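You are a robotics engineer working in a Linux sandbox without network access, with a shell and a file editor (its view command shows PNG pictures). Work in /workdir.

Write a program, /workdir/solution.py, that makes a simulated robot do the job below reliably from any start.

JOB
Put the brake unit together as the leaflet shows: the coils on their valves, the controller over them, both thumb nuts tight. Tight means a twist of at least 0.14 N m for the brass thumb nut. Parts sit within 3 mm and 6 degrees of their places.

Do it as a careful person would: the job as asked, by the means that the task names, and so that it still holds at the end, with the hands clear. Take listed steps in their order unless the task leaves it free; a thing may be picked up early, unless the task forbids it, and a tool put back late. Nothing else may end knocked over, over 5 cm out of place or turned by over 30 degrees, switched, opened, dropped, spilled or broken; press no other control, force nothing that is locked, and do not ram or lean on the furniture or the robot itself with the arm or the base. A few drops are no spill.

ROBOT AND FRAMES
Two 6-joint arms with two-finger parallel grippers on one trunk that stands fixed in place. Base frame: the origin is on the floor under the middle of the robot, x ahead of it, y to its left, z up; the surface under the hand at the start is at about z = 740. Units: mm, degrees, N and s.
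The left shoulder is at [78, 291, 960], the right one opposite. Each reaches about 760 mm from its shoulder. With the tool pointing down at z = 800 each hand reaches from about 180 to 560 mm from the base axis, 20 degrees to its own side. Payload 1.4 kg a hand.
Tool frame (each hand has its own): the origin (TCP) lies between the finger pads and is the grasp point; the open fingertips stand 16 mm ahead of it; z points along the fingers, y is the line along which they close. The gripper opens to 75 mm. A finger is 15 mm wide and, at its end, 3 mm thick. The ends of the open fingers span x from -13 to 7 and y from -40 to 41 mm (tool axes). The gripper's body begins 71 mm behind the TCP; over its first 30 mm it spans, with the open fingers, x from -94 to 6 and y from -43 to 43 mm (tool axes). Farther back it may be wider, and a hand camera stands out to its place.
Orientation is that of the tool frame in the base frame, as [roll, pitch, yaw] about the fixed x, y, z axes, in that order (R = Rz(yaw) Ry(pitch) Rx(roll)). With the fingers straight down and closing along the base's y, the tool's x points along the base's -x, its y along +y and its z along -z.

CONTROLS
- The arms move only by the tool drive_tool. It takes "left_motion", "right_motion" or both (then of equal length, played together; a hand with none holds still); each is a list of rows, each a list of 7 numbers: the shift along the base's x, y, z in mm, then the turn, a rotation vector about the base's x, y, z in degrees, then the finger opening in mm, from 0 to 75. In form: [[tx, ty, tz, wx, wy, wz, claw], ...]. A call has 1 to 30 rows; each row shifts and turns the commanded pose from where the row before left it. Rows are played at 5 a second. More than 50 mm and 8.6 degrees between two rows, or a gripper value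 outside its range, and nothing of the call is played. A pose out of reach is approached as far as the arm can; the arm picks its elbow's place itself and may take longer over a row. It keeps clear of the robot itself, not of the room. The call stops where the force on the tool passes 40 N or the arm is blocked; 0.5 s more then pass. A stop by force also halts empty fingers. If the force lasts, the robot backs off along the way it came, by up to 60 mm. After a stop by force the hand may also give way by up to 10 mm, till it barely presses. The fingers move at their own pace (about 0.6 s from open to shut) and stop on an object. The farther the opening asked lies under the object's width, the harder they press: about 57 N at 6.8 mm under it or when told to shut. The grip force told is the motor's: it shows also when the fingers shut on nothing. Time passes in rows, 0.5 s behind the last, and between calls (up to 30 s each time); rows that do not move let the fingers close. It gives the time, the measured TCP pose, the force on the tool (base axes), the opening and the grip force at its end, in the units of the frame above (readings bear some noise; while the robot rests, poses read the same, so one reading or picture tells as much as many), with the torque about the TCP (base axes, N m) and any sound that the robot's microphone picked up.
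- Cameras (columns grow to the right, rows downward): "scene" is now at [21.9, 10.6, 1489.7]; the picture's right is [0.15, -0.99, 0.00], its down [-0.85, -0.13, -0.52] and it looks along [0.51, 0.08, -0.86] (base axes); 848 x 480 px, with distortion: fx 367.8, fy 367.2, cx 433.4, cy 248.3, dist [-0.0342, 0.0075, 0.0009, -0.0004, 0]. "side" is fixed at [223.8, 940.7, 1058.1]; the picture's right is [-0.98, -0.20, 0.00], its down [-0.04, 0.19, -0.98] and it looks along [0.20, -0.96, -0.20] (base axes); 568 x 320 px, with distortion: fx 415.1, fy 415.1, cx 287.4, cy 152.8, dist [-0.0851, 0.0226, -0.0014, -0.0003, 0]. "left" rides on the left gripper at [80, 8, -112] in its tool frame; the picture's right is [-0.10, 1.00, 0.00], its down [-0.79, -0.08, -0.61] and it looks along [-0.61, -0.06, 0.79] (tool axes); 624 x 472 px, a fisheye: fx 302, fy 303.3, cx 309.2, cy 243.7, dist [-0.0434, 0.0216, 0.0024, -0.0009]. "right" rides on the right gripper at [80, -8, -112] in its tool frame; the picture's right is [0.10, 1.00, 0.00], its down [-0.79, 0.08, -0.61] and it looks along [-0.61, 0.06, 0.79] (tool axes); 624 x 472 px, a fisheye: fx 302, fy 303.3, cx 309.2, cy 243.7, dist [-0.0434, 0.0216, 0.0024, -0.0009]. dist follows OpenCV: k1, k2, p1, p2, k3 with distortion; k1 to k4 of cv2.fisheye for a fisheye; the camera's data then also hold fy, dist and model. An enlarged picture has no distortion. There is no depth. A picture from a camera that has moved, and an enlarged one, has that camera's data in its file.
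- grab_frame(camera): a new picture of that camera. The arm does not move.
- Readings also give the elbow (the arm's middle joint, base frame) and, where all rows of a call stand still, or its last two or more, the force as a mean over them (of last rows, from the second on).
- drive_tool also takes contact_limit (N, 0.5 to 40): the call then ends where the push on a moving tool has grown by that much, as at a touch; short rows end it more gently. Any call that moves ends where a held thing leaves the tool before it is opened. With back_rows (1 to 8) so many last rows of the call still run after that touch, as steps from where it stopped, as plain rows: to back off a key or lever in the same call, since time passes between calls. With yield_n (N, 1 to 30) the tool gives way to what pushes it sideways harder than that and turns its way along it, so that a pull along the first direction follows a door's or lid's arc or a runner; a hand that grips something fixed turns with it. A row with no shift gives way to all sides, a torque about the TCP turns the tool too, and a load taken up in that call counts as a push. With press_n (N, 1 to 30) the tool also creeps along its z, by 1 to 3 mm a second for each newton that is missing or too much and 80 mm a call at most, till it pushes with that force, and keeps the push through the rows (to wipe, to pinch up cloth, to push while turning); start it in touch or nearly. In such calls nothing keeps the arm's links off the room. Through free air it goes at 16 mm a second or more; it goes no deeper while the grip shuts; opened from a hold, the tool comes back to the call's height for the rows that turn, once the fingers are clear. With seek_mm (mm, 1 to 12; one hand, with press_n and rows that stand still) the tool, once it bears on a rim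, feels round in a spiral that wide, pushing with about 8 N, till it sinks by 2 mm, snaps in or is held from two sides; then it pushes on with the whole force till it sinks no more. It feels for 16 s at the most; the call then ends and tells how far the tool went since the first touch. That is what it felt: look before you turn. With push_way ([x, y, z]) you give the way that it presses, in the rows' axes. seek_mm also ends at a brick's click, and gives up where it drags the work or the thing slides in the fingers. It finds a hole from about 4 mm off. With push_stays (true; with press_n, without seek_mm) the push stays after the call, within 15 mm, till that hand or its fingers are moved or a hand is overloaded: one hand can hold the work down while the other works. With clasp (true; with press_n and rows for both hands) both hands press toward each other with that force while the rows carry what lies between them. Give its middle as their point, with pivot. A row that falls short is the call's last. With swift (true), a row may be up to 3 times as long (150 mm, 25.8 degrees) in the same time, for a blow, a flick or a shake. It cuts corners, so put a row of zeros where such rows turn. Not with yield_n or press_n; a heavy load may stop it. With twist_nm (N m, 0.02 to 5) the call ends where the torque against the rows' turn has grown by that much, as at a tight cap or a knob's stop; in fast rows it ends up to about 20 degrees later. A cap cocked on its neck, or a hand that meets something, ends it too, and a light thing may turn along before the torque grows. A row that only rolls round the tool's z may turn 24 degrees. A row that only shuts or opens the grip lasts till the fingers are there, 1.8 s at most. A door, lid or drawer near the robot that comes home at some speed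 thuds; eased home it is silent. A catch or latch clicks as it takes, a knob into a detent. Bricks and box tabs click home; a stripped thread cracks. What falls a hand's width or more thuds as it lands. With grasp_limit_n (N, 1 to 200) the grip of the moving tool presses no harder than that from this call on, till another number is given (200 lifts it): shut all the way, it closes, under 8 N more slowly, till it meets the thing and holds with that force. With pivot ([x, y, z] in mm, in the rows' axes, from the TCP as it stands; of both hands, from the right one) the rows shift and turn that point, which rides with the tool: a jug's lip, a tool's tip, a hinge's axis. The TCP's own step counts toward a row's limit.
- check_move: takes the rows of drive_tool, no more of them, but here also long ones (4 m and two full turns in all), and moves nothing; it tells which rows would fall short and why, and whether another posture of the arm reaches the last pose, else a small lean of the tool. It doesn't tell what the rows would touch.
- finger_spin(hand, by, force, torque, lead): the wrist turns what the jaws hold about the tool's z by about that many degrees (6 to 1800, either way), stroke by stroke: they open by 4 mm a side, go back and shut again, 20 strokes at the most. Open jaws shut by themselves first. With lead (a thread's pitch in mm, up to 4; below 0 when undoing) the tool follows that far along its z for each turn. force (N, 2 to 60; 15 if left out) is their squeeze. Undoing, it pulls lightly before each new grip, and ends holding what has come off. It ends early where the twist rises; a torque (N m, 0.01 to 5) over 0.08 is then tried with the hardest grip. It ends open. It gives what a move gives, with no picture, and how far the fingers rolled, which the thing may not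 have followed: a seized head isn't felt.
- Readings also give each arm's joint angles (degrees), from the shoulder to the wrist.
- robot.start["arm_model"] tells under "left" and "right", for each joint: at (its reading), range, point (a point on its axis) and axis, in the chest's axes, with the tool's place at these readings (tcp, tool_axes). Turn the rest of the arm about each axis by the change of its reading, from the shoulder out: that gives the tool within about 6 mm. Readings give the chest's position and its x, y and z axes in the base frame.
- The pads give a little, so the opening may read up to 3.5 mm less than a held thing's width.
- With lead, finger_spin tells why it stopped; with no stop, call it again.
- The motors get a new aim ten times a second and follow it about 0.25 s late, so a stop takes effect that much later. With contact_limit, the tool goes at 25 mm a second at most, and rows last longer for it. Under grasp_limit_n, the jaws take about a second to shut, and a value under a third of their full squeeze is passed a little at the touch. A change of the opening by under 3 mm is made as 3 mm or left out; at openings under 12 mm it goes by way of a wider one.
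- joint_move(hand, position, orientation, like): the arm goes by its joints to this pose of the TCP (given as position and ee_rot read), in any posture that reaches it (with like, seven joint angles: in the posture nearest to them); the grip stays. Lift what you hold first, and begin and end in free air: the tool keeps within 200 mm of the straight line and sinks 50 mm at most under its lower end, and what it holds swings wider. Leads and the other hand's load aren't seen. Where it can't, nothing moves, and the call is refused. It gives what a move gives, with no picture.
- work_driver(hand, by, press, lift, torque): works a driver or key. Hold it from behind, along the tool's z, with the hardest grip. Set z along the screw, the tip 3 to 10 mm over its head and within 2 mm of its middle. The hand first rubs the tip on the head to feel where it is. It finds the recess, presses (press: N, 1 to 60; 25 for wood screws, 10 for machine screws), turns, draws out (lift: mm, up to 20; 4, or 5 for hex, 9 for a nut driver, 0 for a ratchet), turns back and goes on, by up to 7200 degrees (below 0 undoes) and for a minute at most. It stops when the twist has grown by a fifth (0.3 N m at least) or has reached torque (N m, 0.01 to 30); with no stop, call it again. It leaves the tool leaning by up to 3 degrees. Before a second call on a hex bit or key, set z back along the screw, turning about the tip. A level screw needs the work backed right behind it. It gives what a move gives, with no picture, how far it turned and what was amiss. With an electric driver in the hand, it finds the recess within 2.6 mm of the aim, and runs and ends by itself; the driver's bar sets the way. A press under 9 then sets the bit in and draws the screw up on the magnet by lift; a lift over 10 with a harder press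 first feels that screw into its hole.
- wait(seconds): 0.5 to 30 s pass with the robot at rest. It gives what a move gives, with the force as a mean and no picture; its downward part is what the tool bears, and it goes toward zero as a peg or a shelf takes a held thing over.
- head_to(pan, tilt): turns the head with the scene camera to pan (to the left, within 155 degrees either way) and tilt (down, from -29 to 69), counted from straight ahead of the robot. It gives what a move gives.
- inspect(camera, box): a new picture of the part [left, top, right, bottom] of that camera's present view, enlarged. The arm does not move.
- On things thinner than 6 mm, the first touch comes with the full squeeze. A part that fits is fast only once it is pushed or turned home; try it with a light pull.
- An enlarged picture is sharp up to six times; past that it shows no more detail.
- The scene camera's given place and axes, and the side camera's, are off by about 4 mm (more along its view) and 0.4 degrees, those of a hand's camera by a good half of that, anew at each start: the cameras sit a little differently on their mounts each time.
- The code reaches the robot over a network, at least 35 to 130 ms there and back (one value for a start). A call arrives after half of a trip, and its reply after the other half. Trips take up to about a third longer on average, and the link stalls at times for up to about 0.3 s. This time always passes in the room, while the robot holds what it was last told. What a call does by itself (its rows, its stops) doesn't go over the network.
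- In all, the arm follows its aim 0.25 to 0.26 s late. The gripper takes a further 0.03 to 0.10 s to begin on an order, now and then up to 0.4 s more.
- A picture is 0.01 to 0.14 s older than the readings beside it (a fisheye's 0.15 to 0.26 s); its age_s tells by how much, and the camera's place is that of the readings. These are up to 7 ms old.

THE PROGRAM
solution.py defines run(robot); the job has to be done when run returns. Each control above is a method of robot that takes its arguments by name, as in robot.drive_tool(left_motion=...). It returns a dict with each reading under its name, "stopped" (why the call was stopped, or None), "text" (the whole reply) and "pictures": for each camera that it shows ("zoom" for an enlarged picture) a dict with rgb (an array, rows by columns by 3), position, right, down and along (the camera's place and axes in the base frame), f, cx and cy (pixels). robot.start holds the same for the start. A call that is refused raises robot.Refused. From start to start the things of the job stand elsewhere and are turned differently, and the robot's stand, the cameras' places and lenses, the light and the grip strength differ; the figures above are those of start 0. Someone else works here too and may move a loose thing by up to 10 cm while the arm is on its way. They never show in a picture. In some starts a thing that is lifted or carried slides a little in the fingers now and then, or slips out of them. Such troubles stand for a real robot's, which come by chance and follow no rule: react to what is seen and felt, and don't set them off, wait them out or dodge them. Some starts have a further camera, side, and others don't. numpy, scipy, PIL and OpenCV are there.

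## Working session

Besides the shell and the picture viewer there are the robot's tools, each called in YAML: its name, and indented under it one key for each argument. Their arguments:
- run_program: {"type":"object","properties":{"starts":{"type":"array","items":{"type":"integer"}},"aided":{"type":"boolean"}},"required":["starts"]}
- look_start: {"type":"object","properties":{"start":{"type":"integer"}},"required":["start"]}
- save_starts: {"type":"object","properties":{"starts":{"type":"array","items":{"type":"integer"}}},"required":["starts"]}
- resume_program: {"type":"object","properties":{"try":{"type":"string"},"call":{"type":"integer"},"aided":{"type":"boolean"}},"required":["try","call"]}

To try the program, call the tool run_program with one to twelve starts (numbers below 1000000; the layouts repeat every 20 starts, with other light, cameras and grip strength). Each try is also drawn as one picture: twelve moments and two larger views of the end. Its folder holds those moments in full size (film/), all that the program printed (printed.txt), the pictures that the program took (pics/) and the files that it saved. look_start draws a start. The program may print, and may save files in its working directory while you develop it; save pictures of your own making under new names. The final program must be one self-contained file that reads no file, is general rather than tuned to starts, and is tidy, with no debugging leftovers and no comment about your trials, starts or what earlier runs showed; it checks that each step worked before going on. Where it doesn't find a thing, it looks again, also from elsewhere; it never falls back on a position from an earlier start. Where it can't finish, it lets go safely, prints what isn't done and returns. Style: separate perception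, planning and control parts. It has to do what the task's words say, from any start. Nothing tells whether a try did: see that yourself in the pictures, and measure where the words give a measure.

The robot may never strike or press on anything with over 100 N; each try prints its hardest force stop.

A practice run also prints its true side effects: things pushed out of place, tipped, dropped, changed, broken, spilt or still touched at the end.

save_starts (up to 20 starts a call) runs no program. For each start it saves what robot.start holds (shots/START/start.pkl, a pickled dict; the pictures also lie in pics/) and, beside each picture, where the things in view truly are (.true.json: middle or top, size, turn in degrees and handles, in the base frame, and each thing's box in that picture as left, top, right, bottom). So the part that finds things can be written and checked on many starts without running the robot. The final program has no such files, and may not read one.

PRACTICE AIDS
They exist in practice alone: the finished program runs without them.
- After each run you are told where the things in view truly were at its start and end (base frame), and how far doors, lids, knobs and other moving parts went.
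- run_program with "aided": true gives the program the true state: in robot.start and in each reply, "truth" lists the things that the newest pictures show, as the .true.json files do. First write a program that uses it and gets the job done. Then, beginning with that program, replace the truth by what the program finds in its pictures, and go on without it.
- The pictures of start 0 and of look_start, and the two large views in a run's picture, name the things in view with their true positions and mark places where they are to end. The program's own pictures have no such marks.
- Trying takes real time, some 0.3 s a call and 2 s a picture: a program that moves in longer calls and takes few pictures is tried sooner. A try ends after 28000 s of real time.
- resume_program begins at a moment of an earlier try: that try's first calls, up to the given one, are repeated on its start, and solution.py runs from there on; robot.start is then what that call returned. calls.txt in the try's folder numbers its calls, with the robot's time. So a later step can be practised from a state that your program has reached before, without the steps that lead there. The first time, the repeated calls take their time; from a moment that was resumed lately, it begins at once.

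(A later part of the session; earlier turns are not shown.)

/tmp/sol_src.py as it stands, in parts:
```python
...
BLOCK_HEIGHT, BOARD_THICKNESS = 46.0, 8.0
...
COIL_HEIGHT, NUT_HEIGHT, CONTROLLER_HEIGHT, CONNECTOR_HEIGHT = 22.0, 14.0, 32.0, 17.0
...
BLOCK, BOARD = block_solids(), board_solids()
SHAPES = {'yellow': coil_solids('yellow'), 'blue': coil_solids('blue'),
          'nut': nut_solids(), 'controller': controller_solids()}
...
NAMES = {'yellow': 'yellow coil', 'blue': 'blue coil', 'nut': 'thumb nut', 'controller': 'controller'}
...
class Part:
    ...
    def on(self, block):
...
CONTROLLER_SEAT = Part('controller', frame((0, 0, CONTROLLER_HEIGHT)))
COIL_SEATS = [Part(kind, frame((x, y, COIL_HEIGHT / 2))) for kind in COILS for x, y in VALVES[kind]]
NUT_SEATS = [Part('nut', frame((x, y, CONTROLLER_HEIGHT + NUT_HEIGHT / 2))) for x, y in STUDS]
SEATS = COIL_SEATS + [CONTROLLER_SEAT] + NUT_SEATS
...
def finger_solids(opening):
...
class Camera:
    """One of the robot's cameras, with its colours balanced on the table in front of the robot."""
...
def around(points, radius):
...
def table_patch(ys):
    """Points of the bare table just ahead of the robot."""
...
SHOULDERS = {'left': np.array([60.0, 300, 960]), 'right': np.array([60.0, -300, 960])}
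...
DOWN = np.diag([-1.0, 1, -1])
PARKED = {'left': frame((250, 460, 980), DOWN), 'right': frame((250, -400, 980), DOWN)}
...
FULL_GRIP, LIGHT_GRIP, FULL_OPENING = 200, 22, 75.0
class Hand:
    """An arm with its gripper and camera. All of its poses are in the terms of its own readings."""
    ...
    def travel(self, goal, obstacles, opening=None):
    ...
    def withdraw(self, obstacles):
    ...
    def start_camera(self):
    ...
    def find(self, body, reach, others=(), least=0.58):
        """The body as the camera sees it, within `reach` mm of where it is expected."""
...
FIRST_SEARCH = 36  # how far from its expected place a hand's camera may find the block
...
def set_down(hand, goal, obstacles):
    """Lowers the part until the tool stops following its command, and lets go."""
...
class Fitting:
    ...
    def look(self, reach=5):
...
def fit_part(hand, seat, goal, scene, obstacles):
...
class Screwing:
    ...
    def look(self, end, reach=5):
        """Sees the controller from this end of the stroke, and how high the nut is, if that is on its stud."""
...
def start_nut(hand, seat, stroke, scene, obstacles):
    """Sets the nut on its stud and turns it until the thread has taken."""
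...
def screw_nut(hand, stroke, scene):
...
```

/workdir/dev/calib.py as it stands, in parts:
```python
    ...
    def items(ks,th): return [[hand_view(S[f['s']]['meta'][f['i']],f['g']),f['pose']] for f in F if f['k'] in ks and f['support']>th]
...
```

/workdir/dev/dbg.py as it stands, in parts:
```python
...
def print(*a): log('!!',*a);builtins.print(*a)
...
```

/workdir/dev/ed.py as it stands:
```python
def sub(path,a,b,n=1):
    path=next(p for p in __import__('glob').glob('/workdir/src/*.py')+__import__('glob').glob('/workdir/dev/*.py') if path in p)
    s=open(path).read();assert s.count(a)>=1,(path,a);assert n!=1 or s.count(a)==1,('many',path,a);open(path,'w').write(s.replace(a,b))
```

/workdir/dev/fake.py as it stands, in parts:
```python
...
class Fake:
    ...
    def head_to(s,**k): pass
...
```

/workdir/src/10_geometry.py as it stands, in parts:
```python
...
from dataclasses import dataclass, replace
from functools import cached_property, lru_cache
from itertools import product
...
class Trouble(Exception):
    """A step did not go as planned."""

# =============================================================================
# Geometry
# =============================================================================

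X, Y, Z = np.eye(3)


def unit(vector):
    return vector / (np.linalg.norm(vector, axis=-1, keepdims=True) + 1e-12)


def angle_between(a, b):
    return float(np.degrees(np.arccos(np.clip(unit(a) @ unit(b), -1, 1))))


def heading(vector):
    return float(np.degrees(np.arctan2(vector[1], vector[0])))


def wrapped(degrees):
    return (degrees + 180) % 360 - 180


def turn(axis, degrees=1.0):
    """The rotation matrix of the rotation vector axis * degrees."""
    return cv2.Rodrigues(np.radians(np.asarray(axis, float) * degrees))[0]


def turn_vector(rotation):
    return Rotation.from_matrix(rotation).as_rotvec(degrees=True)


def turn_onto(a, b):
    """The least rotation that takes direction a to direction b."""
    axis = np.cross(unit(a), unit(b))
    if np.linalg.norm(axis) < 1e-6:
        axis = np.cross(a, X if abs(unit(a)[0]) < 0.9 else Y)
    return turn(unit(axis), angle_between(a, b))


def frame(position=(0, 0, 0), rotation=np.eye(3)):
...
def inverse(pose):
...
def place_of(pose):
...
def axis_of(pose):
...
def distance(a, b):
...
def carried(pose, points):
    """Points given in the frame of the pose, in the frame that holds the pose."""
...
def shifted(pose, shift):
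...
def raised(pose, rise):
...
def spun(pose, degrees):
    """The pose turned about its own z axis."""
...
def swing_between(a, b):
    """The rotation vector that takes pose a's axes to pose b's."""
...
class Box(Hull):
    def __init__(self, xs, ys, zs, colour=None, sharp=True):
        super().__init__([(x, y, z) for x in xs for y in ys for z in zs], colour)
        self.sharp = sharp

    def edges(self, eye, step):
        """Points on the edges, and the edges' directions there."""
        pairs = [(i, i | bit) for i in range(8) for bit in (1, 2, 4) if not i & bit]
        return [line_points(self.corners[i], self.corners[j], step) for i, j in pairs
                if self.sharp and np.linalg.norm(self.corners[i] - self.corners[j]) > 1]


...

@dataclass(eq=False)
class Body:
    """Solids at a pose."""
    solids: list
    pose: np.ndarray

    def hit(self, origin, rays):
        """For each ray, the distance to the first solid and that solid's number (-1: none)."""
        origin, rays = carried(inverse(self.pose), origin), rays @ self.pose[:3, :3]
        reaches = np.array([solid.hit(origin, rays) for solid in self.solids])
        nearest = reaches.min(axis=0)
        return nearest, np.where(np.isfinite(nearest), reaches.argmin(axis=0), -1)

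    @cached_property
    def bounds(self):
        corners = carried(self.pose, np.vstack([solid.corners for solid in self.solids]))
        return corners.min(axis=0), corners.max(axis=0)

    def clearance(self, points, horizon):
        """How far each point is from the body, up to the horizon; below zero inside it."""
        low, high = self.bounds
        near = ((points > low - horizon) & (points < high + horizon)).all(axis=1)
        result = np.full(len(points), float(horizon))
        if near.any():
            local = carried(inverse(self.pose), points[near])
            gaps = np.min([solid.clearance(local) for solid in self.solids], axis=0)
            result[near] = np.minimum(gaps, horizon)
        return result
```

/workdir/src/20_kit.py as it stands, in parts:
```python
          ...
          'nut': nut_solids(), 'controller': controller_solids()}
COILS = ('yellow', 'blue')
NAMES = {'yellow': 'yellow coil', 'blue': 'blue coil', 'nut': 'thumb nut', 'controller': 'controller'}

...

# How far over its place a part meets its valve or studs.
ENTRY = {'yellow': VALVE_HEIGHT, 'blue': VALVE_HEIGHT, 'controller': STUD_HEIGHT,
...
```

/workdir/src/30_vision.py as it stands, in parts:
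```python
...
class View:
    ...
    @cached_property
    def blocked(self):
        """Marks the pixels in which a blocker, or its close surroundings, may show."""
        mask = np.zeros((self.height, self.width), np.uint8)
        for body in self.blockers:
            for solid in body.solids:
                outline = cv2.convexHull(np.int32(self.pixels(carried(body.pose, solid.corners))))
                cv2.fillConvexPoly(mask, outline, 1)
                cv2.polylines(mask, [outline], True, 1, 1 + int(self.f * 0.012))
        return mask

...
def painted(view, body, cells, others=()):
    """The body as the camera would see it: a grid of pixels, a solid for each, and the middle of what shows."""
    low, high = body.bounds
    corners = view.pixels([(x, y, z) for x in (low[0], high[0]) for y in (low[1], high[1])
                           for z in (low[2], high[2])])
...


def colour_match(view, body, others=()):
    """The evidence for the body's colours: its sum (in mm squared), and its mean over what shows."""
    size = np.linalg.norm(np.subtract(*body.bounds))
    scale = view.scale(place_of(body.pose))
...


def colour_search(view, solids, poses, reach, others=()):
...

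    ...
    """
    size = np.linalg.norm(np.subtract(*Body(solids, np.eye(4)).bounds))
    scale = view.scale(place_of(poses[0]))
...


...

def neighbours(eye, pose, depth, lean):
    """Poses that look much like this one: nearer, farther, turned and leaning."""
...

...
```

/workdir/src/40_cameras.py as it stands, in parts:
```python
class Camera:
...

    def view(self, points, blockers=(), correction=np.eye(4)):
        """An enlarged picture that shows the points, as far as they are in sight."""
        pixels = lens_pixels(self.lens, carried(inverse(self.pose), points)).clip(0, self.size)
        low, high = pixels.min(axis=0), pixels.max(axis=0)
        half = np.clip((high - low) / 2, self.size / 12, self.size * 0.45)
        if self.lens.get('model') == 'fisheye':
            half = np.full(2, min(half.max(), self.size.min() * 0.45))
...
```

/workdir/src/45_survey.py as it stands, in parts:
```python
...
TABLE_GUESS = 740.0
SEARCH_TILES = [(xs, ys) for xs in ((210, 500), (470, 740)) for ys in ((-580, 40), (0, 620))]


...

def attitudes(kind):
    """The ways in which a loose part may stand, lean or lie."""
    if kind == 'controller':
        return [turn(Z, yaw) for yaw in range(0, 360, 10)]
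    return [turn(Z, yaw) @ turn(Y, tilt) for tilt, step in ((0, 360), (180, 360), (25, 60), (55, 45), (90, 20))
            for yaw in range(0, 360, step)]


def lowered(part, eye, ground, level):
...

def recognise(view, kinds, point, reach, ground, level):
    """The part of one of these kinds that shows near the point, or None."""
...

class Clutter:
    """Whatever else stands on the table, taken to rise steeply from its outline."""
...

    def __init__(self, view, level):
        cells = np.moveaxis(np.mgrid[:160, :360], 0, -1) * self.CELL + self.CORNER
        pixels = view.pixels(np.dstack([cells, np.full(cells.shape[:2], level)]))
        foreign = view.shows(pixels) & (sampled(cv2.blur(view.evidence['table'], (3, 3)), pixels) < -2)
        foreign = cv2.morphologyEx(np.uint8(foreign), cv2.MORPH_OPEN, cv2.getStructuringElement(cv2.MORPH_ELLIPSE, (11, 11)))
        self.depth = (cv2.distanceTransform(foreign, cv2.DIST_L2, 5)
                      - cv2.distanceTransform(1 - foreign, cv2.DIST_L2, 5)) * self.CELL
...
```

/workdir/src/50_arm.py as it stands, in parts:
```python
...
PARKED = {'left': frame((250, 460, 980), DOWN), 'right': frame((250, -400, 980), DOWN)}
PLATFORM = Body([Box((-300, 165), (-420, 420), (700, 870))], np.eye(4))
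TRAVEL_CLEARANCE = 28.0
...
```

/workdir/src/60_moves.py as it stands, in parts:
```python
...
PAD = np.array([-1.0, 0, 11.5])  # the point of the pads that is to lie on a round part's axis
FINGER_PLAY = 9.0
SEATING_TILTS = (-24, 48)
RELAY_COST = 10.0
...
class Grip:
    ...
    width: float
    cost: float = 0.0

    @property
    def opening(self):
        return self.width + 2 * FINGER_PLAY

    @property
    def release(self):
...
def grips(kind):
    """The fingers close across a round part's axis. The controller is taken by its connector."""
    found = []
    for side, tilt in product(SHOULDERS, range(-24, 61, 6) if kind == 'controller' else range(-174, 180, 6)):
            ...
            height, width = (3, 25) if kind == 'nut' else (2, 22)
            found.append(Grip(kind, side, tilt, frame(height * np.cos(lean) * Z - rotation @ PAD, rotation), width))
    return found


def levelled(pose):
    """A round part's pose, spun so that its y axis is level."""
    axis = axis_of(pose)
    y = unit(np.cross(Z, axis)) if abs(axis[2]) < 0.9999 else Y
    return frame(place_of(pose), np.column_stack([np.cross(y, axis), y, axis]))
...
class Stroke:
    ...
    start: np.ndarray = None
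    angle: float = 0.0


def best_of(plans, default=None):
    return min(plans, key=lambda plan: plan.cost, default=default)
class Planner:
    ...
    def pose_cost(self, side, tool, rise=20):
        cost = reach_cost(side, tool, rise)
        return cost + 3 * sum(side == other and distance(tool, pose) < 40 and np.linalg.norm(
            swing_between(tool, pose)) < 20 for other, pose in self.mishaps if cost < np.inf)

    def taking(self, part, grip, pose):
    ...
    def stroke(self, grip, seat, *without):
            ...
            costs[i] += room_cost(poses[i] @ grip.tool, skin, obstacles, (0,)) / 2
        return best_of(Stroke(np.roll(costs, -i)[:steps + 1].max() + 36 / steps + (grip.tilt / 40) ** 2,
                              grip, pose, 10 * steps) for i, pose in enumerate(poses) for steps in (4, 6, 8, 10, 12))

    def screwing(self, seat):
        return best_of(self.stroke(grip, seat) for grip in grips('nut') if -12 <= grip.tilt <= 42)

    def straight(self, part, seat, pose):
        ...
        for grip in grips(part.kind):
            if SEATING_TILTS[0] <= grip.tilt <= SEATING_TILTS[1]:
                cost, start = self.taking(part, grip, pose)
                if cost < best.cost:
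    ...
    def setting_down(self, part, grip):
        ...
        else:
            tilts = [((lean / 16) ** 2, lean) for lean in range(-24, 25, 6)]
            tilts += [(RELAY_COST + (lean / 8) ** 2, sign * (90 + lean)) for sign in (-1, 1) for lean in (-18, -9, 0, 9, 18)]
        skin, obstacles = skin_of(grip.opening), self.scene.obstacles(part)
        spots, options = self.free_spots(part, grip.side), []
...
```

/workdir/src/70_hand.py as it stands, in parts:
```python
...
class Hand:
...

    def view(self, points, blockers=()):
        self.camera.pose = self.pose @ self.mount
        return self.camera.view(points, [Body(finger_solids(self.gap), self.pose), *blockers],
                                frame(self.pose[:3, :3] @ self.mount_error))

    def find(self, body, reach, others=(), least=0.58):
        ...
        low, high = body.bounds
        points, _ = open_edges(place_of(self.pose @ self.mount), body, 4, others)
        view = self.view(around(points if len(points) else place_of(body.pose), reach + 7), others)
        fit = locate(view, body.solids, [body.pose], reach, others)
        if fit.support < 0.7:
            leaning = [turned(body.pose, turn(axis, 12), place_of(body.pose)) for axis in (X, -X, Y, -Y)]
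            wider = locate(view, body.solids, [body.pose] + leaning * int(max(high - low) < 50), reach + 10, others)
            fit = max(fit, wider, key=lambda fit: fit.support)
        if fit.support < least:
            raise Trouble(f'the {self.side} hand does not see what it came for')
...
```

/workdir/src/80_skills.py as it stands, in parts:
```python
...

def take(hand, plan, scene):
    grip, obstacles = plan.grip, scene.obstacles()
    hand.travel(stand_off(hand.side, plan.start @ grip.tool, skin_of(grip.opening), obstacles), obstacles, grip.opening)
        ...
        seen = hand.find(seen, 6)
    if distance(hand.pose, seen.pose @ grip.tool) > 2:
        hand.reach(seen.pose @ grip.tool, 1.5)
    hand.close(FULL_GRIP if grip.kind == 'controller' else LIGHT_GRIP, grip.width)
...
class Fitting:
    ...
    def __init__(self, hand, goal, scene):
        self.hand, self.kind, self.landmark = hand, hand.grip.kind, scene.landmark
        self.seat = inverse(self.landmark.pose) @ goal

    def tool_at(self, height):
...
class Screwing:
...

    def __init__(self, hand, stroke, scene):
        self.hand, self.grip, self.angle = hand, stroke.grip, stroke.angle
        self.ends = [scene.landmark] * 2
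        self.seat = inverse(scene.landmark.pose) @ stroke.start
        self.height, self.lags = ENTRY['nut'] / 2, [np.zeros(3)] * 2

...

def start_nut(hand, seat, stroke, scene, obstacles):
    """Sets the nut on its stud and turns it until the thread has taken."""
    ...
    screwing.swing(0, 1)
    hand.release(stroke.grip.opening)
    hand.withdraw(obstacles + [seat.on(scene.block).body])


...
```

View /workdir/view/a.png

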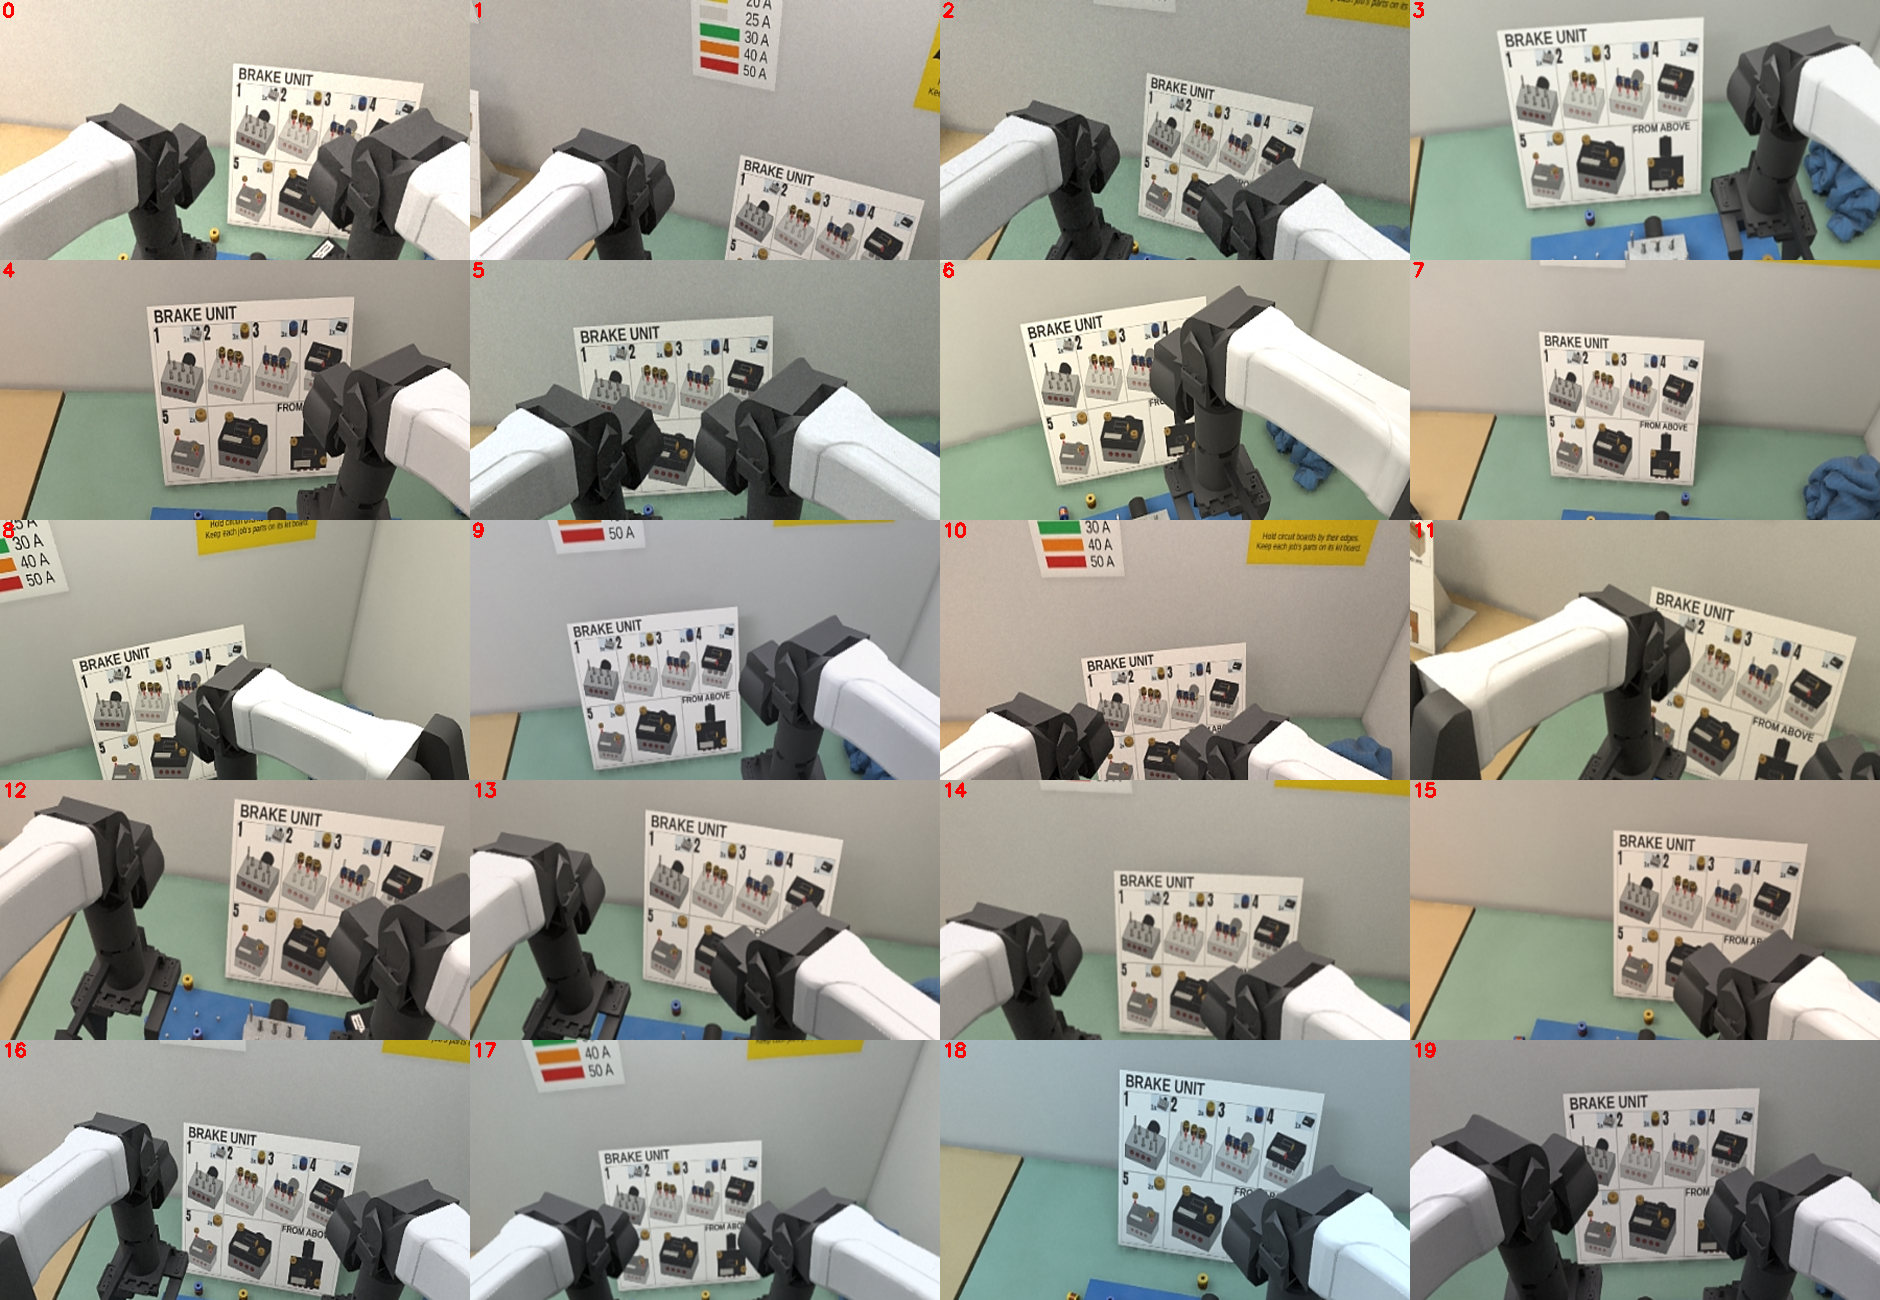

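```bash
cd /workdir && cp -r src /tmp/src_019 && cd dev && python3 - <<'EOF'
from ed import sub
# geometry
sub('10_geometry','''        self.sharp = sharp

''','''        self.sharp = sharp

    def moved(self, pose):
        """The box shifted by a pose that doesn't turn it."""
        corners = carried(pose, self.corners)
        return Box(*zip(corners[0], corners[-1]), self.colour, self.sharp)

''')
# kit
sub('20_kit','''# How far over its place a part meets''','''
def landmark_solids(filled):
    """What the seats are found by, in the block's frame: the controller once it is on, or else the block."""
    covered = CONTROLLER_SEAT in filled
    parts = [seat for seat in filled if not (covered and seat in COIL_SEATS)]
    return ([] if covered else BLOCK) + [solid.moved(part.pose) for part in parts for solid in SHAPES[part.kind]]


# How far over its place a part meets''')
# vision
s=open('/workdir/src/30_vision.py').read()
s=s[:s.index('def neighbours(')]+'''def neighbours(eye, pose, depth, spin=0, lean=0):
    """Poses that look much like this one: nearer and farther, spun, and leaning."""
    sight = unit(place_of(pose) - eye)
    swings = {(0, 0, 0), (0, 0, spin), (0, 0, -spin), (lean, 0, 0), (-lean, 0, 0), (0, lean, 0), (0, -lean, 0)}
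    return [shifted(turned(pose, turn(swing), place_of(pose)), sight * step)
            for swing in sorted(swings) for step in np.unique(np.linspace(-depth, depth, 5))]


def locate(view, solids, guesses, reach, others=(), enough=0.75):
    """The best fit near any of the guesses, whose positions may be `reach` mm off.

    Until a fit is good enough, the surroundings of the best one are searched again in finer steps.
    """
    size = size_of(solids)
    if size > 100 and reach > 6:
        guesses = [pose for guess in guesses for pose in neighbours(view.eye, guess, reach, spin=4)]
    best = Fit(guesses[0])
    for _ in range(3):
        for _, pose in colour_search(view, solids, guesses, reach, others)[:4]:
            fit = fit_edges(view, solids, pose, 1 + size / 60, others)
            if 0.2 < fit.support < enough:
                fit = fit_edges(view, solids, fit.pose, 1 + size / 60, others)
            best = max(best, fit, key=lambda fit: fit.support)
            if best.support > enough:
                return best
        steps = (10, 4, 4) if size > 100 else (0, 0, 8)
        guesses, reach = neighbours(view.eye, best.pose, *steps), 10
    return best


'''
s=s.replace("size = np.linalg.norm(np.subtract(*Body(solids, np.eye(4)).bounds))","size = size_of(solids)").replace("size = np.linalg.norm(np.subtract(*body.bounds))","size = size_of(body.solids)")
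open('/workdir/src/30_vision.py','w').write(s)
s=open('/workdir/src/10_geometry.py').read().rstrip()+'''


def size_of(solids):
    return float(np.linalg.norm(np.ptp(np.vstack([solid.corners for solid in solids]), axis=0)))


'''
open('/workdir/src/10_geometry.py','w').write(s)

# survey
s=open('/workdir/src/45_survey.py').read()
s=s[:s.index('@dataclass\nclass Scene:')]+'''@dataclass
class Scene:
    block: np.ndarray
    filled: list  # the seats that hold their parts
    loose: list
    clutter: Clutter = None

    @property
    def level(self):
        return self.block[2, 3] - BLOCK_HEIGHT - BOARD_THICKNESS

    @property
    def fitted(self):
        return [seat.on(self.block) for seat in self.filled]

    @property
    def ground(self):
        """What a loose part can rest on."""
        return [Body(BOARD[:1], self.block), Body(BLOCK[:3], self.block)] + [
            part.body for part in self.fitted + [part for part in self.loose if part.kind == 'controller']]

    def landmark(self, *without):
        return Body(landmark_solids([seat for seat in self.filled if seat not in without]), self.block)

    def lacking(self, *kinds):
        """How many parts of these kinds are neither fitted nor found."""
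        return sum(part.kind in kinds for part in SEATS) - sum(part.kind in kinds for part in self.filled + self.loose)

    def obstacles(self, *without):
        table = Body([Box((-500, 1500), (-1500, 1500), (-100, 0))], frame(self.level * Z))
        parts = [part for part in self.loose if part not in without]
        parts += [seat.on(self.block) for seat in self.filled if seat not in without]
        return [PLATFORM, table, self.clutter, Body(BOARD, self.block), Body(BLOCK, self.block)] + [
            part.body for part in parts]


class Search:
    """Adds the loose parts that a camera at `eye` sees to the scene. `look` takes a view of given points."""

    def __init__(self, scene, eye, look, known=()):
        self.scene, self.eye, self.look, self.known = scene, eye, look, known

    def examine(self, kinds, point, size):
        """Adds the part that shows at the point, as it was known before if it hasn't moved."""
        scene = self.scene
        present = scene.loose + scene.fitted
        if not (SEARCH_XS[0] < point[0] < SEARCH_XS[1] and abs(point[1]) < SEARCH_WIDTH) or any(
                across_sight(self.eye, point, place_of(part.pose)) < size for part in present if part.kind in kinds):
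            return
        view = self.look(around(point, 2.2 * size))
        for part in self.known:
            if part.kind in kinds and across_sight(self.eye, point, place_of(part.pose)) < size:
                fit = fit_edges(view, SHAPES[part.kind], part.pose, 2, scene.ground, rise=0.5)
                if fit.support > 0.5 and distance(fit.pose, part.pose) < 2:
                    scene.loose.append(part)
                    return
        part = recognise(view, kinds, point, 0.7 * size, scene.ground, scene.level)
        if part and scene.lacking(part.kind) and not any(
                other.kind == part.kind and distance(other.pose, part.pose) < 15 for other in present):
            scene.loose.append(part)

    def for_controller(self, view):
        for _, point in spots(view, ['black'], self.scene.level + CONTROLLER_HEIGHT, 60, 0.0):
            if self.scene.lacking('controller'):
                self.examine(['controller'], point, 55)

    def for_round_parts(self, tiles):
        scene, seeds = self.scene, []
        for tile in tiles if scene.lacking(*ROUND_PARTS) else []:
            seeds += spots(self.look(area_points(*tile, scene.level)), PART_COLOURS, scene.level + 11, 14, 0.3)
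        seeds.sort(key=lambda seed: (scene.clutter.inside(seed[1]) > -10, -seed[0]))
        for _, point in seeds[:45]:
            if scene.lacking(*ROUND_PARTS) and scene.clutter.inside(point) < 20:
                self.examine(ROUND_PARTS, point, 15)


class Scout:
    """Surveys the table with the head's camera, while the arms are parked."""

    def __init__(self, robot):
        self.robot, self.pan, self.camera = robot, None, None
        self.scene = Scene(None, [], [])

    def find_block(self, filled):
        """The block is told by its red plugs; on the leaflet's drawings its edges don't fit."""
        solids, block = landmark_solids(filled), self.scene.block
        if block is not None:
            fit = fit_edges(self.camera.view(around(place_of(block), 110)), solids, block, 2, rise=0.5)
            if fit.support > 0.45 and distance(fit.pose, block) < 2:
                return block
        level = TABLE_GUESS + BLOCK_HEIGHT + BOARD_THICKNESS
        view = self.camera.view(area_points((300, 700), (-450, 450), level))
        for _, plugs in spots(view, ['red'], level - 17, 30, -0.9):
            guess = frame(plugs + [49, 0, 17])
            close = self.camera.view(around(place_of(guess), 110))
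            fit = locate(close, solids, [spun(guess, yaw) for yaw in (0, -12, 12)], 20)
            if fit.support > 0.55 and angle_between(axis_of(fit.pose), Z) < 8:
                upright = frame(place_of(fit.pose), turn(Z, heading(fit.pose[:3, 0])))
                return fit_edges(close, solids, upright, 1.5, sway=0.01, rise=2).pose
        if block is None:
            raise Trouble('the valve block is not to be seen')
        return block  # something lies over it

    def filled_seats(self, block, settled):
        """The seats in which parts are seen, and those whose parts were seen there and can't come off."""
        view = self.camera.view(around(carried(block, [0, 0, 10]), 95))

        def holds(seat, rises=(0,), play=2.8):
            for pose in (raised(seat.on(block).pose, rise) for rise in rises):
                fit = fit_edges(view, SHAPES[seat.kind], pose, 2, sway=3, rise=0.5)
                if fit.support > 0.35 and fit.colour > 0.3 and distance(fit.pose, pose) < play:
                    return True
            return False
        filled = [seat for seat in COIL_SEATS if seat in settled or holds(seat)]
        if filled == COIL_SEATS and (CONTROLLER_SEAT in settled or holds(CONTROLLER_SEAT)):
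            filled += [CONTROLLER_SEAT] + [seat for seat in NUT_SEATS if seat in settled or holds(seat, (0, 3, 6, 9), 4)]
        return filled

    def survey(self, pan, tight):
        if pan != self.pan:
            self.robot.head_to(pan=pan, tilt=58)
            self.pan, self.camera = pan, Camera(self.robot, 'scene', table_patch((-300, 300)))
        settled = [seat for seat in self.scene.filled if seat not in NUT_SEATS] + tight
        block = self.find_block(settled)
        scene = Scene(block, self.filled_seats(block, settled), [])
        search = Search(scene, place_of(self.camera.pose), self.camera.view, self.scene.loose)
        wide = self.camera.view(area_points((260, 900), (-720, 720), scene.level))
        search.for_controller(wide)
        kit = [Body(BOARD, block), Body(BLOCK, block)] + [part.body for part in scene.loose + scene.fitted]
        scene.clutter = Clutter(wide, scene.level, kit)
        search.for_round_parts(WIDE_TILES)
        self.scene = scene
        return scene


'''
open('/workdir/src/45_survey.py','w').write(s)
sub('45_survey','''SEARCH_TILES = [(xs, ys) for xs in ((210, 500), (470, 740)) for ys in ((-580, 40), (0, 620))]
''','''SEARCH_XS, SEARCH_WIDTH = (190, 790), 680
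WIDE_TILES = [(xs, ys) for xs in ((210, 500), (470, 740)) for ys in ((-580, 40), (0, 620))]
SMALL_TILES = [((x, x + 260), (y, y + 260)) for x in (240, 480) for y in range(-610, 400, 240)]
PART_COLOURS = ['yellow', 'blue', 'ring', 'copper', 'brass', 'brass side']
''')
sub('20_kit',"COILS = ('yellow', 'blue')\n","COILS, ROUND_PARTS = ('yellow', 'blue'), ('yellow', 'blue', 'nut')\n")
sub('45_survey','''    def __init__(self, view, level):
        cells = np.moveaxis(np.mgrid[:160, :360], 0, -1) * self.CELL + self.CORNER
        pixels = view.pixels(np.dstack([cells, np.full(cells.shape[:2], level)]))
        foreign = view.shows(pixels) & (sampled(cv2.blur(view.evidence['table'], (3, 3)), pixels) < -2)
        foreign = cv2.morphologyEx(np.uint8(foreign), cv2.MORPH_OPEN, cv2.getStructuringElement(cv2.MORPH_ELLIPSE, (11, 11)))
''','''    def __init__(self, view, level, kit):
        cells = np.moveaxis(np.mgrid[:160, :360], 0, -1) * self.CELL + self.CORNER
        pixels = view.pixels(np.dstack([cells, np.full(cells.shape[:2], level)]))
        strange = np.uint8((cv2.blur(view.evidence['table'], (3, 3)) < -2) & (view.outlines(kit) == 0))
        foreign = sampled(strange, pixels) * view.shows(pixels)
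        foreign = cv2.morphologyEx(foreign, cv2.MORPH_OPEN, cv2.getStructuringElement(cv2.MORPH_ELLIPSE, (11, 11)))
''')
sub('30_vision','''    def blocked(self):
        """Marks the pixels in which a blocker, or its close surroundings, may show."""
        mask = np.zeros((self.height, self.width), np.uint8)
        for body in self.blockers:
''','''    def blocked(self):
        return self.outlines(self.blockers)

    def outlines(self, bodies):
        """Marks the pixels in which these bodies, or their close surroundings, may show."""
        mask = np.zeros((self.height, self.width), np.uint8)
        for body in bodies:
''')
sub('45_survey','''def attitudes(kind):
    """The ways in which a loose part may stand, lean or lie."""
    if kind == 'controller':
        return [turn(Z, yaw) for yaw in range(0, 360, 10)]
    return [turn(Z, yaw) @ turn(Y, tilt) for tilt, step in ((0, 360), (180, 360), (25, 60), (55, 45), (90, 20))
            for yaw in range(0, 360, step)]
''','''def attitudes(kind):
    """The ways in which a loose part may stand, lean or lie, in groups, the likeliest first."""
    if kind == 'controller':
        return [[turn(Z, yaw) @ turn(way, tilt) for yaw in range(0, 360, 10) for way in ways]
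                for tilt, ways in ((0, [X]), (18, [X, -X, Y, -Y]), (38, [X, -X, Y, -Y]))]
    return [[turn(Z, yaw) @ turn(Y, tilt) for tilt, step in ((0, 360), (180, 360), (25, 60), (55, 45), (90, 20))
             for yaw in range(0, 360, step)]]
''')
s=open('/workdir/src/45_survey.py').read()
i,j=s.index('def recognise('),s.index('class Clutter')
s=s[:i]+'''def best_part(view, kinds, rotations, point, reach, ground, level):
    """The part that fits best near the point in one of these attitudes, or None if none fits well."""
    found = []
    for kind in kinds:
        place = place_of(lowered(Part(kind, frame(point)), view.eye, ground, level))
        ranked = colour_search(view, SHAPES[kind], [frame(place, rotation) for rotation in rotations], reach, ground)
        found += [(score, kind, pose) for score, pose in ranked[:5]]
    top = max(score for score, _, _ in found)
    best = (0.0, None)
    for _, kind, pose in (entry for entry in found if entry[0] > max(0.6 * top, 30)):
        for span in (4, 2.5) if kind == 'controller' else (2, 1.2):
            fit = fit_edges(view, SHAPES[kind], pose, span, ground, rise=8 if kind == 'controller' else 2)
            pose = fit.pose
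        if fit.support > 0.58 and fit.colour > 0.8:
            best = max(best, (fit.support + fit.score / top, Part(kind, pose)), key=lambda entry: entry[0])
    return best[1]


def recognise(view, kinds, point, reach, ground, level):
    """The part of one of these kinds that shows near the point, or None."""
    for rotations in attitudes(kinds[0]):
        part = best_part(view, kinds, rotations, point, reach, ground, level)
        if part:
            return Part(part.kind, lowered(part, view.eye, ground, level))
    return None


'''+s[j:]
open('/workdir/src/45_survey.py','w').write(s)

# planner
sub('60_moves','''FINGER_PLAY = 9.0
''','''FINGER_PLAYS = {9.0: 0.0, 5.0: 6.0}  # the room left beside each open finger, and what it costs
''')
sub('60_moves','''    cost: float = 0.0

    @property
    def opening(self):
        return self.width + 2 * FINGER_PLAY
''','''    cost: float = 0.0
    play: float = 0.0

    @property
    def opening(self):
        return self.width + 2 * self.play
''')
sub('60_moves','''    """The fingers close across a round part's axis. The controller is taken by its connector."""
''','''    """The ways to hold a part, the best first.

    The fingers close across a round part's axis, or else on its ends. The controller is taken by its connector.
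    """
''')
sub('60_moves','''rotation @ PAD, rotation), width))
    return found
''','''rotation @ PAD, rotation), width))
    for side, spin, flip in product(SHOULDERS, (60, 90, 120), (-90, 90)) if kind in ROUND_PARTS else []:
        rotation = turn(Z, spin) @ turn(X, flip) @ DOWN
        length = NUT_HEIGHT if kind == 'nut' else COIL_HEIGHT
        found.append(Grip(kind, side, 90, frame(-rotation @ PAD, rotation), length, cost=4))
    return sorted((replace(grip, play=play, cost=grip.cost + cost) for grip in found
                   for play, cost in FINGER_PLAYS.items()), key=lambda grip: grip.cost)
''')
sub('60_moves','''        return cost + 3 * sum(side == other and distance(tool, pose) < 40 and np.linalg.norm(
            swing_between(tool, pose)) < 20 for other, pose in self.mishaps if cost < np.inf)
''','''        for other, pose in self.mishaps if cost < np.inf else []:
            if side == other and np.linalg.norm((place_of(tool) - place_of(pose))[:2]) < 45:
                cost += 3 * (np.linalg.norm(swing_between(tool, pose)) < 22)
        return cost
''')
sub('60_moves','''        return best_of(self.stroke(grip, seat) for grip in grips('nut') if -12 <= grip.tilt <= 42)
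''','''        return best_of(self.stroke(grip, seat) for grip in grips('nut') if -12 <= grip.tilt <= 42 and not grip.cost)
''')
sub('60_moves','''            if SEATING_TILTS[0] <= grip.tilt <= SEATING_TILTS[1]:
''','''            if SEATING_TILTS[0] <= grip.tilt <= SEATING_TILTS[1] and grip.cost < best.cost:
''')
sub('60_moves','''            tilts = [((lean / 16) ** 2, lean) for lean in range(-24, 25, 6)]
            tilts += [(RELAY_COST + (lean / 8) ** 2, sign * (90 + lean)) for sign in (-1, 1) for lean in (-18, -9, 0, 9, 18)]
''','''            tilts = [((lean / 12) ** 2, lean) for lean in range(-24, 25, 6)]
            tilts += [(RELAY_COST + (lean / 8) ** 2, lean + lying) for lying in (-90, 90) for lean in range(-18, 19, 9)]
''')
s=open('/workdir/src/60_moves.py').read().rstrip()+'''

    def next_move(self, seat):
        return self.screwing(seat) if seat in self.scene.filled else self.next_transfer(seat)


'''
open('/workdir/src/60_moves.py','w').write(s)
sub('50_arm','''PLATFORM = ''','''LOOKOUTS = {'left': frame((490, 290, 900), turn(Z, -90) @ DOWN), 'right': frame((490, -290, 900), turn(Z, 90) @ DOWN)}
PLATFORM = ''')

# hand
sub('70_hand','''    def view(self, points, blockers=()):
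        self.camera.pose = self.pose @ self.mount
        return self.camera.view(points, [Body(finger_solids(self.gap), self.pose), *blockers],
                                frame(self.pose[:3, :3] @ self.mount_error))
''','''    def view(self, points, blockers=(), correction=np.eye(4)):
        """A view of the points; `correction` takes the hand's own terms to those of the points."""
        self.camera.pose = correction @ self.pose @ self.mount
        return self.camera.view(points, [Body(finger_solids(self.gap), correction @ self.pose), *blockers],
                                correction @ frame(self.pose[:3, :3] @ self.mount_error))
''')
sub('70_hand','''        low, high = body.bounds
        points, _''','''        points, _''')
sub('70_hand','''        if fit.support < 0.7:
            leaning = [turned(body.pose, turn(axis, 12), place_of(body.pose)) for axis in (X, -X, Y, -Y)]
            wider = locate(view, body.solids, [body.pose] + leaning * int(max(high - low) < 50), reach + 10, others)
            fit = max(fit, wider, key=lambda fit: fit.support)
''','''        if fit.support < 0.7:
            guesses = neighbours(view.eye, body.pose, 0, lean=15 if size_of(body.solids) < 100 else 0)
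            fit = max(fit, locate(view, body.solids, guesses, reach + 10, others), key=lambda fit: fit.support)
''')

# skills
sub('80_skills','''def take(hand, plan, scene):
''','''def look_around(hand, scene):
    """Searches with the hand's camera, from the side, for what the head's camera does not see."""
    hand.travel(LOOKOUTS[hand.side], scene.obstacles(), FULL_OPENING)
    correction = scene.block @ inverse(hand.find(scene.landmark(), 2 * FIRST_SEARCH).pose)
    camera = correction @ hand.pose @ hand.mount
    search = Search(scene, place_of(camera), partial(hand.view, correction=correction))
    tiles = [tile for tile in SMALL_TILES if angle_between(
        area_points(*tile, scene.level).mean(axis=0) - place_of(camera), axis_of(camera)) < 45]
    search.for_controller(search.look(around(place_of(scene.block), 300)))
    search.for_round_parts(tiles)


def take(hand, plan, scene):
''')
sub('10_geometry','cached_property, lru_cache','cached_property, lru_cache, partial')
sub('80_skills','''    if distance(hand.pose, seen.pose @ grip.tool) > 2:
''','''    if distance(hand.pose, seen.pose @ grip.tool) > 10:
        raise Trouble(f'the {NAMES[grip.kind]} has been moved')
    if distance(hand.pose, seen.pose @ grip.tool) > 2:
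''')
sub('80_skills','''hand, hand.grip.kind, scene.landmark
''','''hand, hand.grip.kind, scene.landmark()
''')
sub('80_skills','''    def __init__(self, hand, stroke, scene):
        self.hand, self.grip, self.angle = hand, stroke.grip, stroke.angle
        self.ends = [scene.landmark] * 2
        self.seat = inverse(scene.landmark.pose) @ stroke.start
''','''    def __init__(self, hand, stroke, scene):
        self.hand, self.grip, self.angle = hand, stroke.grip, stroke.angle
        self.ends = [scene.landmark(stroke.seat)] * 2
        self.seat = inverse(scene.block) @ stroke.start
''')
sub('80_skills','''        self.seat = inverse(self.landmark.pose) @ goal
''','''        self.seat = inverse(scene.block) @ goal
''')
sub('60_moves','''    angle: float = 0.0

''','''    angle: float = 0.0
    seat: Part = None

''')
sub('60_moves','''        return best_of(Stroke(np.roll(costs, -i)[:steps + 1].max() + 36 / steps + (grip.tilt / 40) ** 2,
                              grip, pose, 10 * steps) for i, pose in enumerate(poses) for steps in (4, 6, 8, 10, 12))
''','''        return best_of(Stroke(np.roll(costs, -i)[:steps + 1].max() + 36 / steps + (grip.tilt / 40) ** 2,
                              grip, pose, 10 * steps, seat)
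                       for i, pose in enumerate(poses) for steps in (4, 6, 8, 10, 12))
''')
sub('80_skills','def start_nut(hand, seat, stroke, scene, obstacles):','def start_nut(hand, stroke, scene, obstacles):')
sub('80_skills','''    hand.release(stroke.grip.opening)
    hand.withdraw(obstacles + [seat.on(scene.block).body])
''','''    hand.release(stroke.grip.opening)
    hand.withdraw(obstacles + [stroke.seat.on(scene.block).body])
''')

open('/workdir/src/90_job.py','w').write('''# =============================================================================
# The job
# =============================================================================

MOST_STEPS = 45
HEAD_PANS = (0, 18, -18)


class Job:
    """Looks at the table, does the next step of the leaflet, and looks again, until nothing is left."""

    def __init__(self, robot):
        self.failures = (Trouble, robot.Refused)
        self.hands = {side: Hand(robot, side) for side in SHOULDERS}
        self.scout = Scout(robot)
        self.tight, self.mishaps = [], []

    @property
    def left_to_do(self):
        done = [seat for seat in self.scout.scene.filled if seat not in NUT_SEATS] + self.tight
        return [seat for seat in SEATS if seat not in done]

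    def carry_out(self):
        for hand in self.hands.values():
            hand.travel(PARKED[hand.side], [PLATFORM])
            hand.start_camera()
        for _ in range(MOST_STEPS):
            for scene in self.scenes():
                if not self.left_to_do:
                    return
                planner = Planner(scene, self.mishaps)
                plan = planner.next_move(self.left_to_do[0])
                if plan.cost < np.inf:
                    self.step(plan, planner)
                    break
            else:
                raise Trouble(f'no way was found to fit the {NAMES[self.left_to_do[0].kind]}')
        raise Trouble('too many steps went wrong')

    def scenes(self):
        """The table as the head's camera shows it, and then, for as long as is asked, as it shows from elsewhere."""
        for pan in HEAD_PANS:
            try:
                scene = self.scout.survey(pan, self.tight)
            except self.failures as trouble:
                print(f'Looking again: {trouble}.')
                continue
            yield scene
            for hand in self.hands.values():
                if scene.lacking(*SHAPES):
                    try:
                        look_around(hand, scene)
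                    except self.failures as trouble:
                        print(f'Looking again: {trouble}.')
                    hand.travel(PARKED[hand.side], scene.obstacles())
                    yield scene

    def step(self, plan, planner):
        hand, scene = self.hands[plan.grip.side], planner.scene
        try:
            if isinstance(plan, Stroke):
                screw_nut(hand, plan, scene)
                self.tight.append(plan.seat)
            else:
                self.transfer(hand, plan, planner)
        except self.failures as trouble:
            print(f'Trying again: {trouble}.')
            self.mishaps.append((hand.side, hand.pose))
            self.let_go(hand, plan, planner)
        added = [plan.seat.on(scene.block).body] if plan.seat else [Part(plan.part.kind, plan.goal).body]
        hand.travel(PARKED[hand.side], scene.obstacles() + added)

    @staticmethod
    def transfer(hand, plan, planner):
        scene, part, seat = planner.scene, plan.part, plan.seat
        take(hand, plan, scene)
        obstacles = scene.obstacles(part)
        if seat is None:
            return set_down(hand, plan.goal, obstacles)
        cost, goal = planner.seating(part, hand.grip, seat)
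        if cost == np.inf:
            raise Trouble(f'the {NAMES[part.kind]} sits badly in the fingers')
        if part.kind == 'nut':
            return start_nut(hand, planner.stroke(hand.grip, seat, part), scene, obstacles)
        return fit_part(hand, seat, goal, scene, obstacles)

    def let_go(self, hand, plan, planner):
        """Sets down what the hand holds, if anything, and draws the hand clear."""
        if hand.grip:
            obstacles = planner.scene.obstacles(plan.part)
            try:
                hand.withdraw(obstacles)
                _, goal = planner.setting_down(plan.part, hand.grip)
                return set_down(hand, plan.start if goal is None else goal, obstacles)
            except self.failures as trouble:
                print(f'While setting down: {trouble}.')
        hand.release(plan.grip.opening)
        return hand.withdraw(planner.scene.obstacles())


def run(robot):
    job = Job(robot)
    try:
        job.carry_out()
    except job.failures as trouble:
        print(f'Giving up: {trouble}.')
    if job.left_to_do:
        print('Not done: ' + ', '.join(NAMES[seat.kind] for seat in job.left_to_do) + '.')
    else:
        print('The brake unit is assembled, and both nuts are tight.')
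''')
EOF
cd .. && cat dev/t_survey.py dev/t_plan.py dev/fake.py
```

```text
from fake import *
rec=sol_src.recognise;ims=[];cl=[];scenes={}
def recognise(view,kinds,point,*a):
    t=time.time();p=rec(view,kinds,point,*a);b=p.body if p else Body(SHAPES['nut'],frame(point))
    f=fit_edges(view,b.solids,b.pose,1,a[1],rise=1) if p else Fit(None)
    ims.append(overlay(view,[b],'%d %s %.1fs\ns%.2f c%.1f t%d'%(S,p and p.kind,time.time()-t,f.support,f.colour,angle_between(axis_of(b.pose),Z)),90 if 'controller' in kinds else 24,130));return p
sol_src.recognise=recognise
for path in sorted(glob.glob('runs/017_start*/data.pkl')):
    S=int(path.split('start')[1][:2])
    if len(sys.argv)>1 and str(S) not in sys.argv: continue
    r=Fake(path);t0=time.time();sc=Scout(r);scene=sc.survey();scenes[S]=scene
    tb=[t for t in r.truth if kind(t['name'])=='block']
    print(S,'%.0fs'%(time.time()-t0),r.n,'pics; block',place_of(scene.block)-(np.array(tb[0]['centre'])+[-28,0,3] if tb else 0),'%.1f'%heading(scene.block[:,0]),'filled',len(scene.filled),'lacking',[scene.lacking(k) for k in SHAPES])
    for p in scene.loose:
        c=carried(p.pose,[0,0,-7.5*(p.kind=='controller')]);t=min((t for t in r.truth if kind(t['name'])==p.kind),key=lambda t:np.linalg.norm(c-t['centre']));e=c-t['centre'];tl=angle_between(axis_of(p.pose),Z)
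        if np.linalg.norm(e)>9 or abs(tl-t['tilt'])>6 or (p.kind=='controller' and abs(wrapped(heading(p.pose[:,0])-90-t['yaw']))>2): print('    ',p.kind,t['centre'],e,'tilt %.0f/%d'%(tl,t['tilt']),'%.0f/%d'%(heading(p.pose[:,0])-90,t['yaw']))
    cl.append(cv2.cvtColor(np.uint8(np.clip(scene.clutter.depth[::-1,::-1]*2+(scene.clutter.depth[::-1,::-1]>0)*100,0,255)),cv2.COLOR_GRAY2BGR))
mont(ims,'view/a.png',13);mont(cl,'view/b.png',4);pickle.dump(scenes,open('dev/scenes.pkl','wb'))
from s import *
from fake import kind
from sol_src import Scene
scenes=pickle.load(open('dev/scenes.pkl','rb'))
def truth_scene(n):
    th={}
    for f in glob.glob(f'shots/{n}/pics/*.true.json'):
        for t in json.load(open(f))['things']: th[(t['name'],tuple(t['centre']))]=t
    return list(th.values())
def desc(p):
    if p.cost==np.inf: return 'NONE'
    sd=p.grip.side;a,b=p.start@p.grip.tool,p.goal@p.grip.tool
    return '%.1f %s tilt %d | slack %d/%d roll %d/%d lean %d'%(p.cost,sd[0],p.grip.tilt,slack(sd,a),slack(sd,b),posture_of(sd,a)[5],posture_of(sd,b)[5],angle_between(axis_of(p.goal),Z))
if __name__=='__main__':
  for S,sc in scenes.items():
    if len(sys.argv)>1 and str(S) not in sys.argv: continue
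    print('---',S,place_of(sc.block))
    for seat in SEATS:
      for n in range(4):
        t0=time.time();P=Planner(sc,[]);a=P.next_transfer(seat);part=a.part
        if a.cost==np.inf: print('NONE',seat.kind);sc.filled.append(seat);break
        s='%s %s t%d: %s w%d'%(part.kind[:3],place_of(part.pose).round(),angle_between(axis_of(part.pose),Z),desc(a),a.grip.width)
        sc.loose.remove(part)
        if a.seat is None:
            ax=axis_of(a.goal);ax=Z if ax[2]>0.7 else unit(ax*[1,1,0]);g=turned(a.goal,turn_onto(axis_of(a.goal),ax),place_of(a.goal));sc.loose.append(Part(part.kind,g))
            print('RELAY',s,'to',place_of(g).round(),'%.0f'%heading(g[:,0]),'%.1fs'%(time.time()-t0));continue
        sc.filled.append(seat)
        if a.cost>5 or seat.kind=='controller' or n: print(s,'%.1fs'%(time.time()-t0))
        break
from s import *
from sol_src import camera_pose
class Fake:
        s.d=d=pickle.load(open(path,'rb'));s.n=0
        for p in d['tiles']+[d['plain']]: p['rgb']=cv2.imdecode(p['rgb'],1)
        s.truth=list({(t['name'],tuple(t['centre'])):t for t in d['truth']}.values())
    def head_to(s,**k): pass
    def grab_frame(s,camera): return dict(pictures={camera:s.d['plain']})
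    def inspect(s,camera,box):
        s.n+=1;p=s.d['plain'];T=camera_pose(p);l,t,r,b=box
        K=np.array([[p['f'],0,p['cx']],[0,p['fy'],p['cy']],[0,0,1]])
        u=cv2.undistortPoints(np.float64([[[(l+r)/2,(t+b)/2]],[[l,(t+b)/2]],[[r,(t+b)/2]],[[(l+r)/2,t]],[[(l+r)/2,b]]]),K,np.array(p['dist']))[:,0]
        ray=unit(np.c_[u,np.ones(5)]);z=ray[0];x=unit(np.cross(Y,z));R=np.column_stack([x,np.cross(z,x),z]);q=ray@R
        f=min(424/np.abs(q[1:3,0]/q[1:3,2]).max(),241/np.abs(q[3:,1]/q[3:,2]).max());R=T[:3,:3]@R
        g=np.stack(np.meshgrid(np.arange(848)-423.5,np.arange(482)-240.5),-1)/f;rays=np.dstack([g,np.ones((482,848))])@R.T
        px=lens_pixels(p,rays.reshape(-1,3)@T[:3,:3]).reshape(482,848,2);im=sampled(p['rgb'],px)
        Ki=np.linalg.inv([[f,0,423.5],[0,f,240.5],[0,0,1]])
        for tl in s.d['tiles']:
            H=np.array([[tl['f'],0,tl['cx']],[0,tl['f'],tl['cy']],[0,0,1]])@camera_pose(tl)[:3,:3].T@R@Ki
            m=cv2.warpPerspective(np.pad(np.ones((tl['rgb'].shape[0]-12,tl['rgb'].shape[1]-12),np.uint8),6),H,(848,482),flags=cv2.WARP_INVERSE_MAP|cv2.INTER_NEAREST)>0
            if m.any():
                src=tl['rgb'] if tl['f']<1.3*f else cv2.GaussianBlur(tl['rgb'],(0,0),0.4*tl['f']/f)
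                im[m]=cv2.warpPerspective(src,H,(848,482),flags=cv2.WARP_INVERSE_MAP|cv2.INTER_CUBIC)[m]
        return dict(pictures=dict(zoom=dict(rgb=im,f=f,cx=423.5,cy=240.5,position=p['position'],right=R[:,0],down=R[:,1],along=R[:,2])))
def kind(n): return 'yellow' if 'yellow' in n else 'blue' if 'blue valve' in n else 'nut' if 'nut' in n else 'controller' if 'contr' in n else 'block' if 'block' in n else 'other'
```

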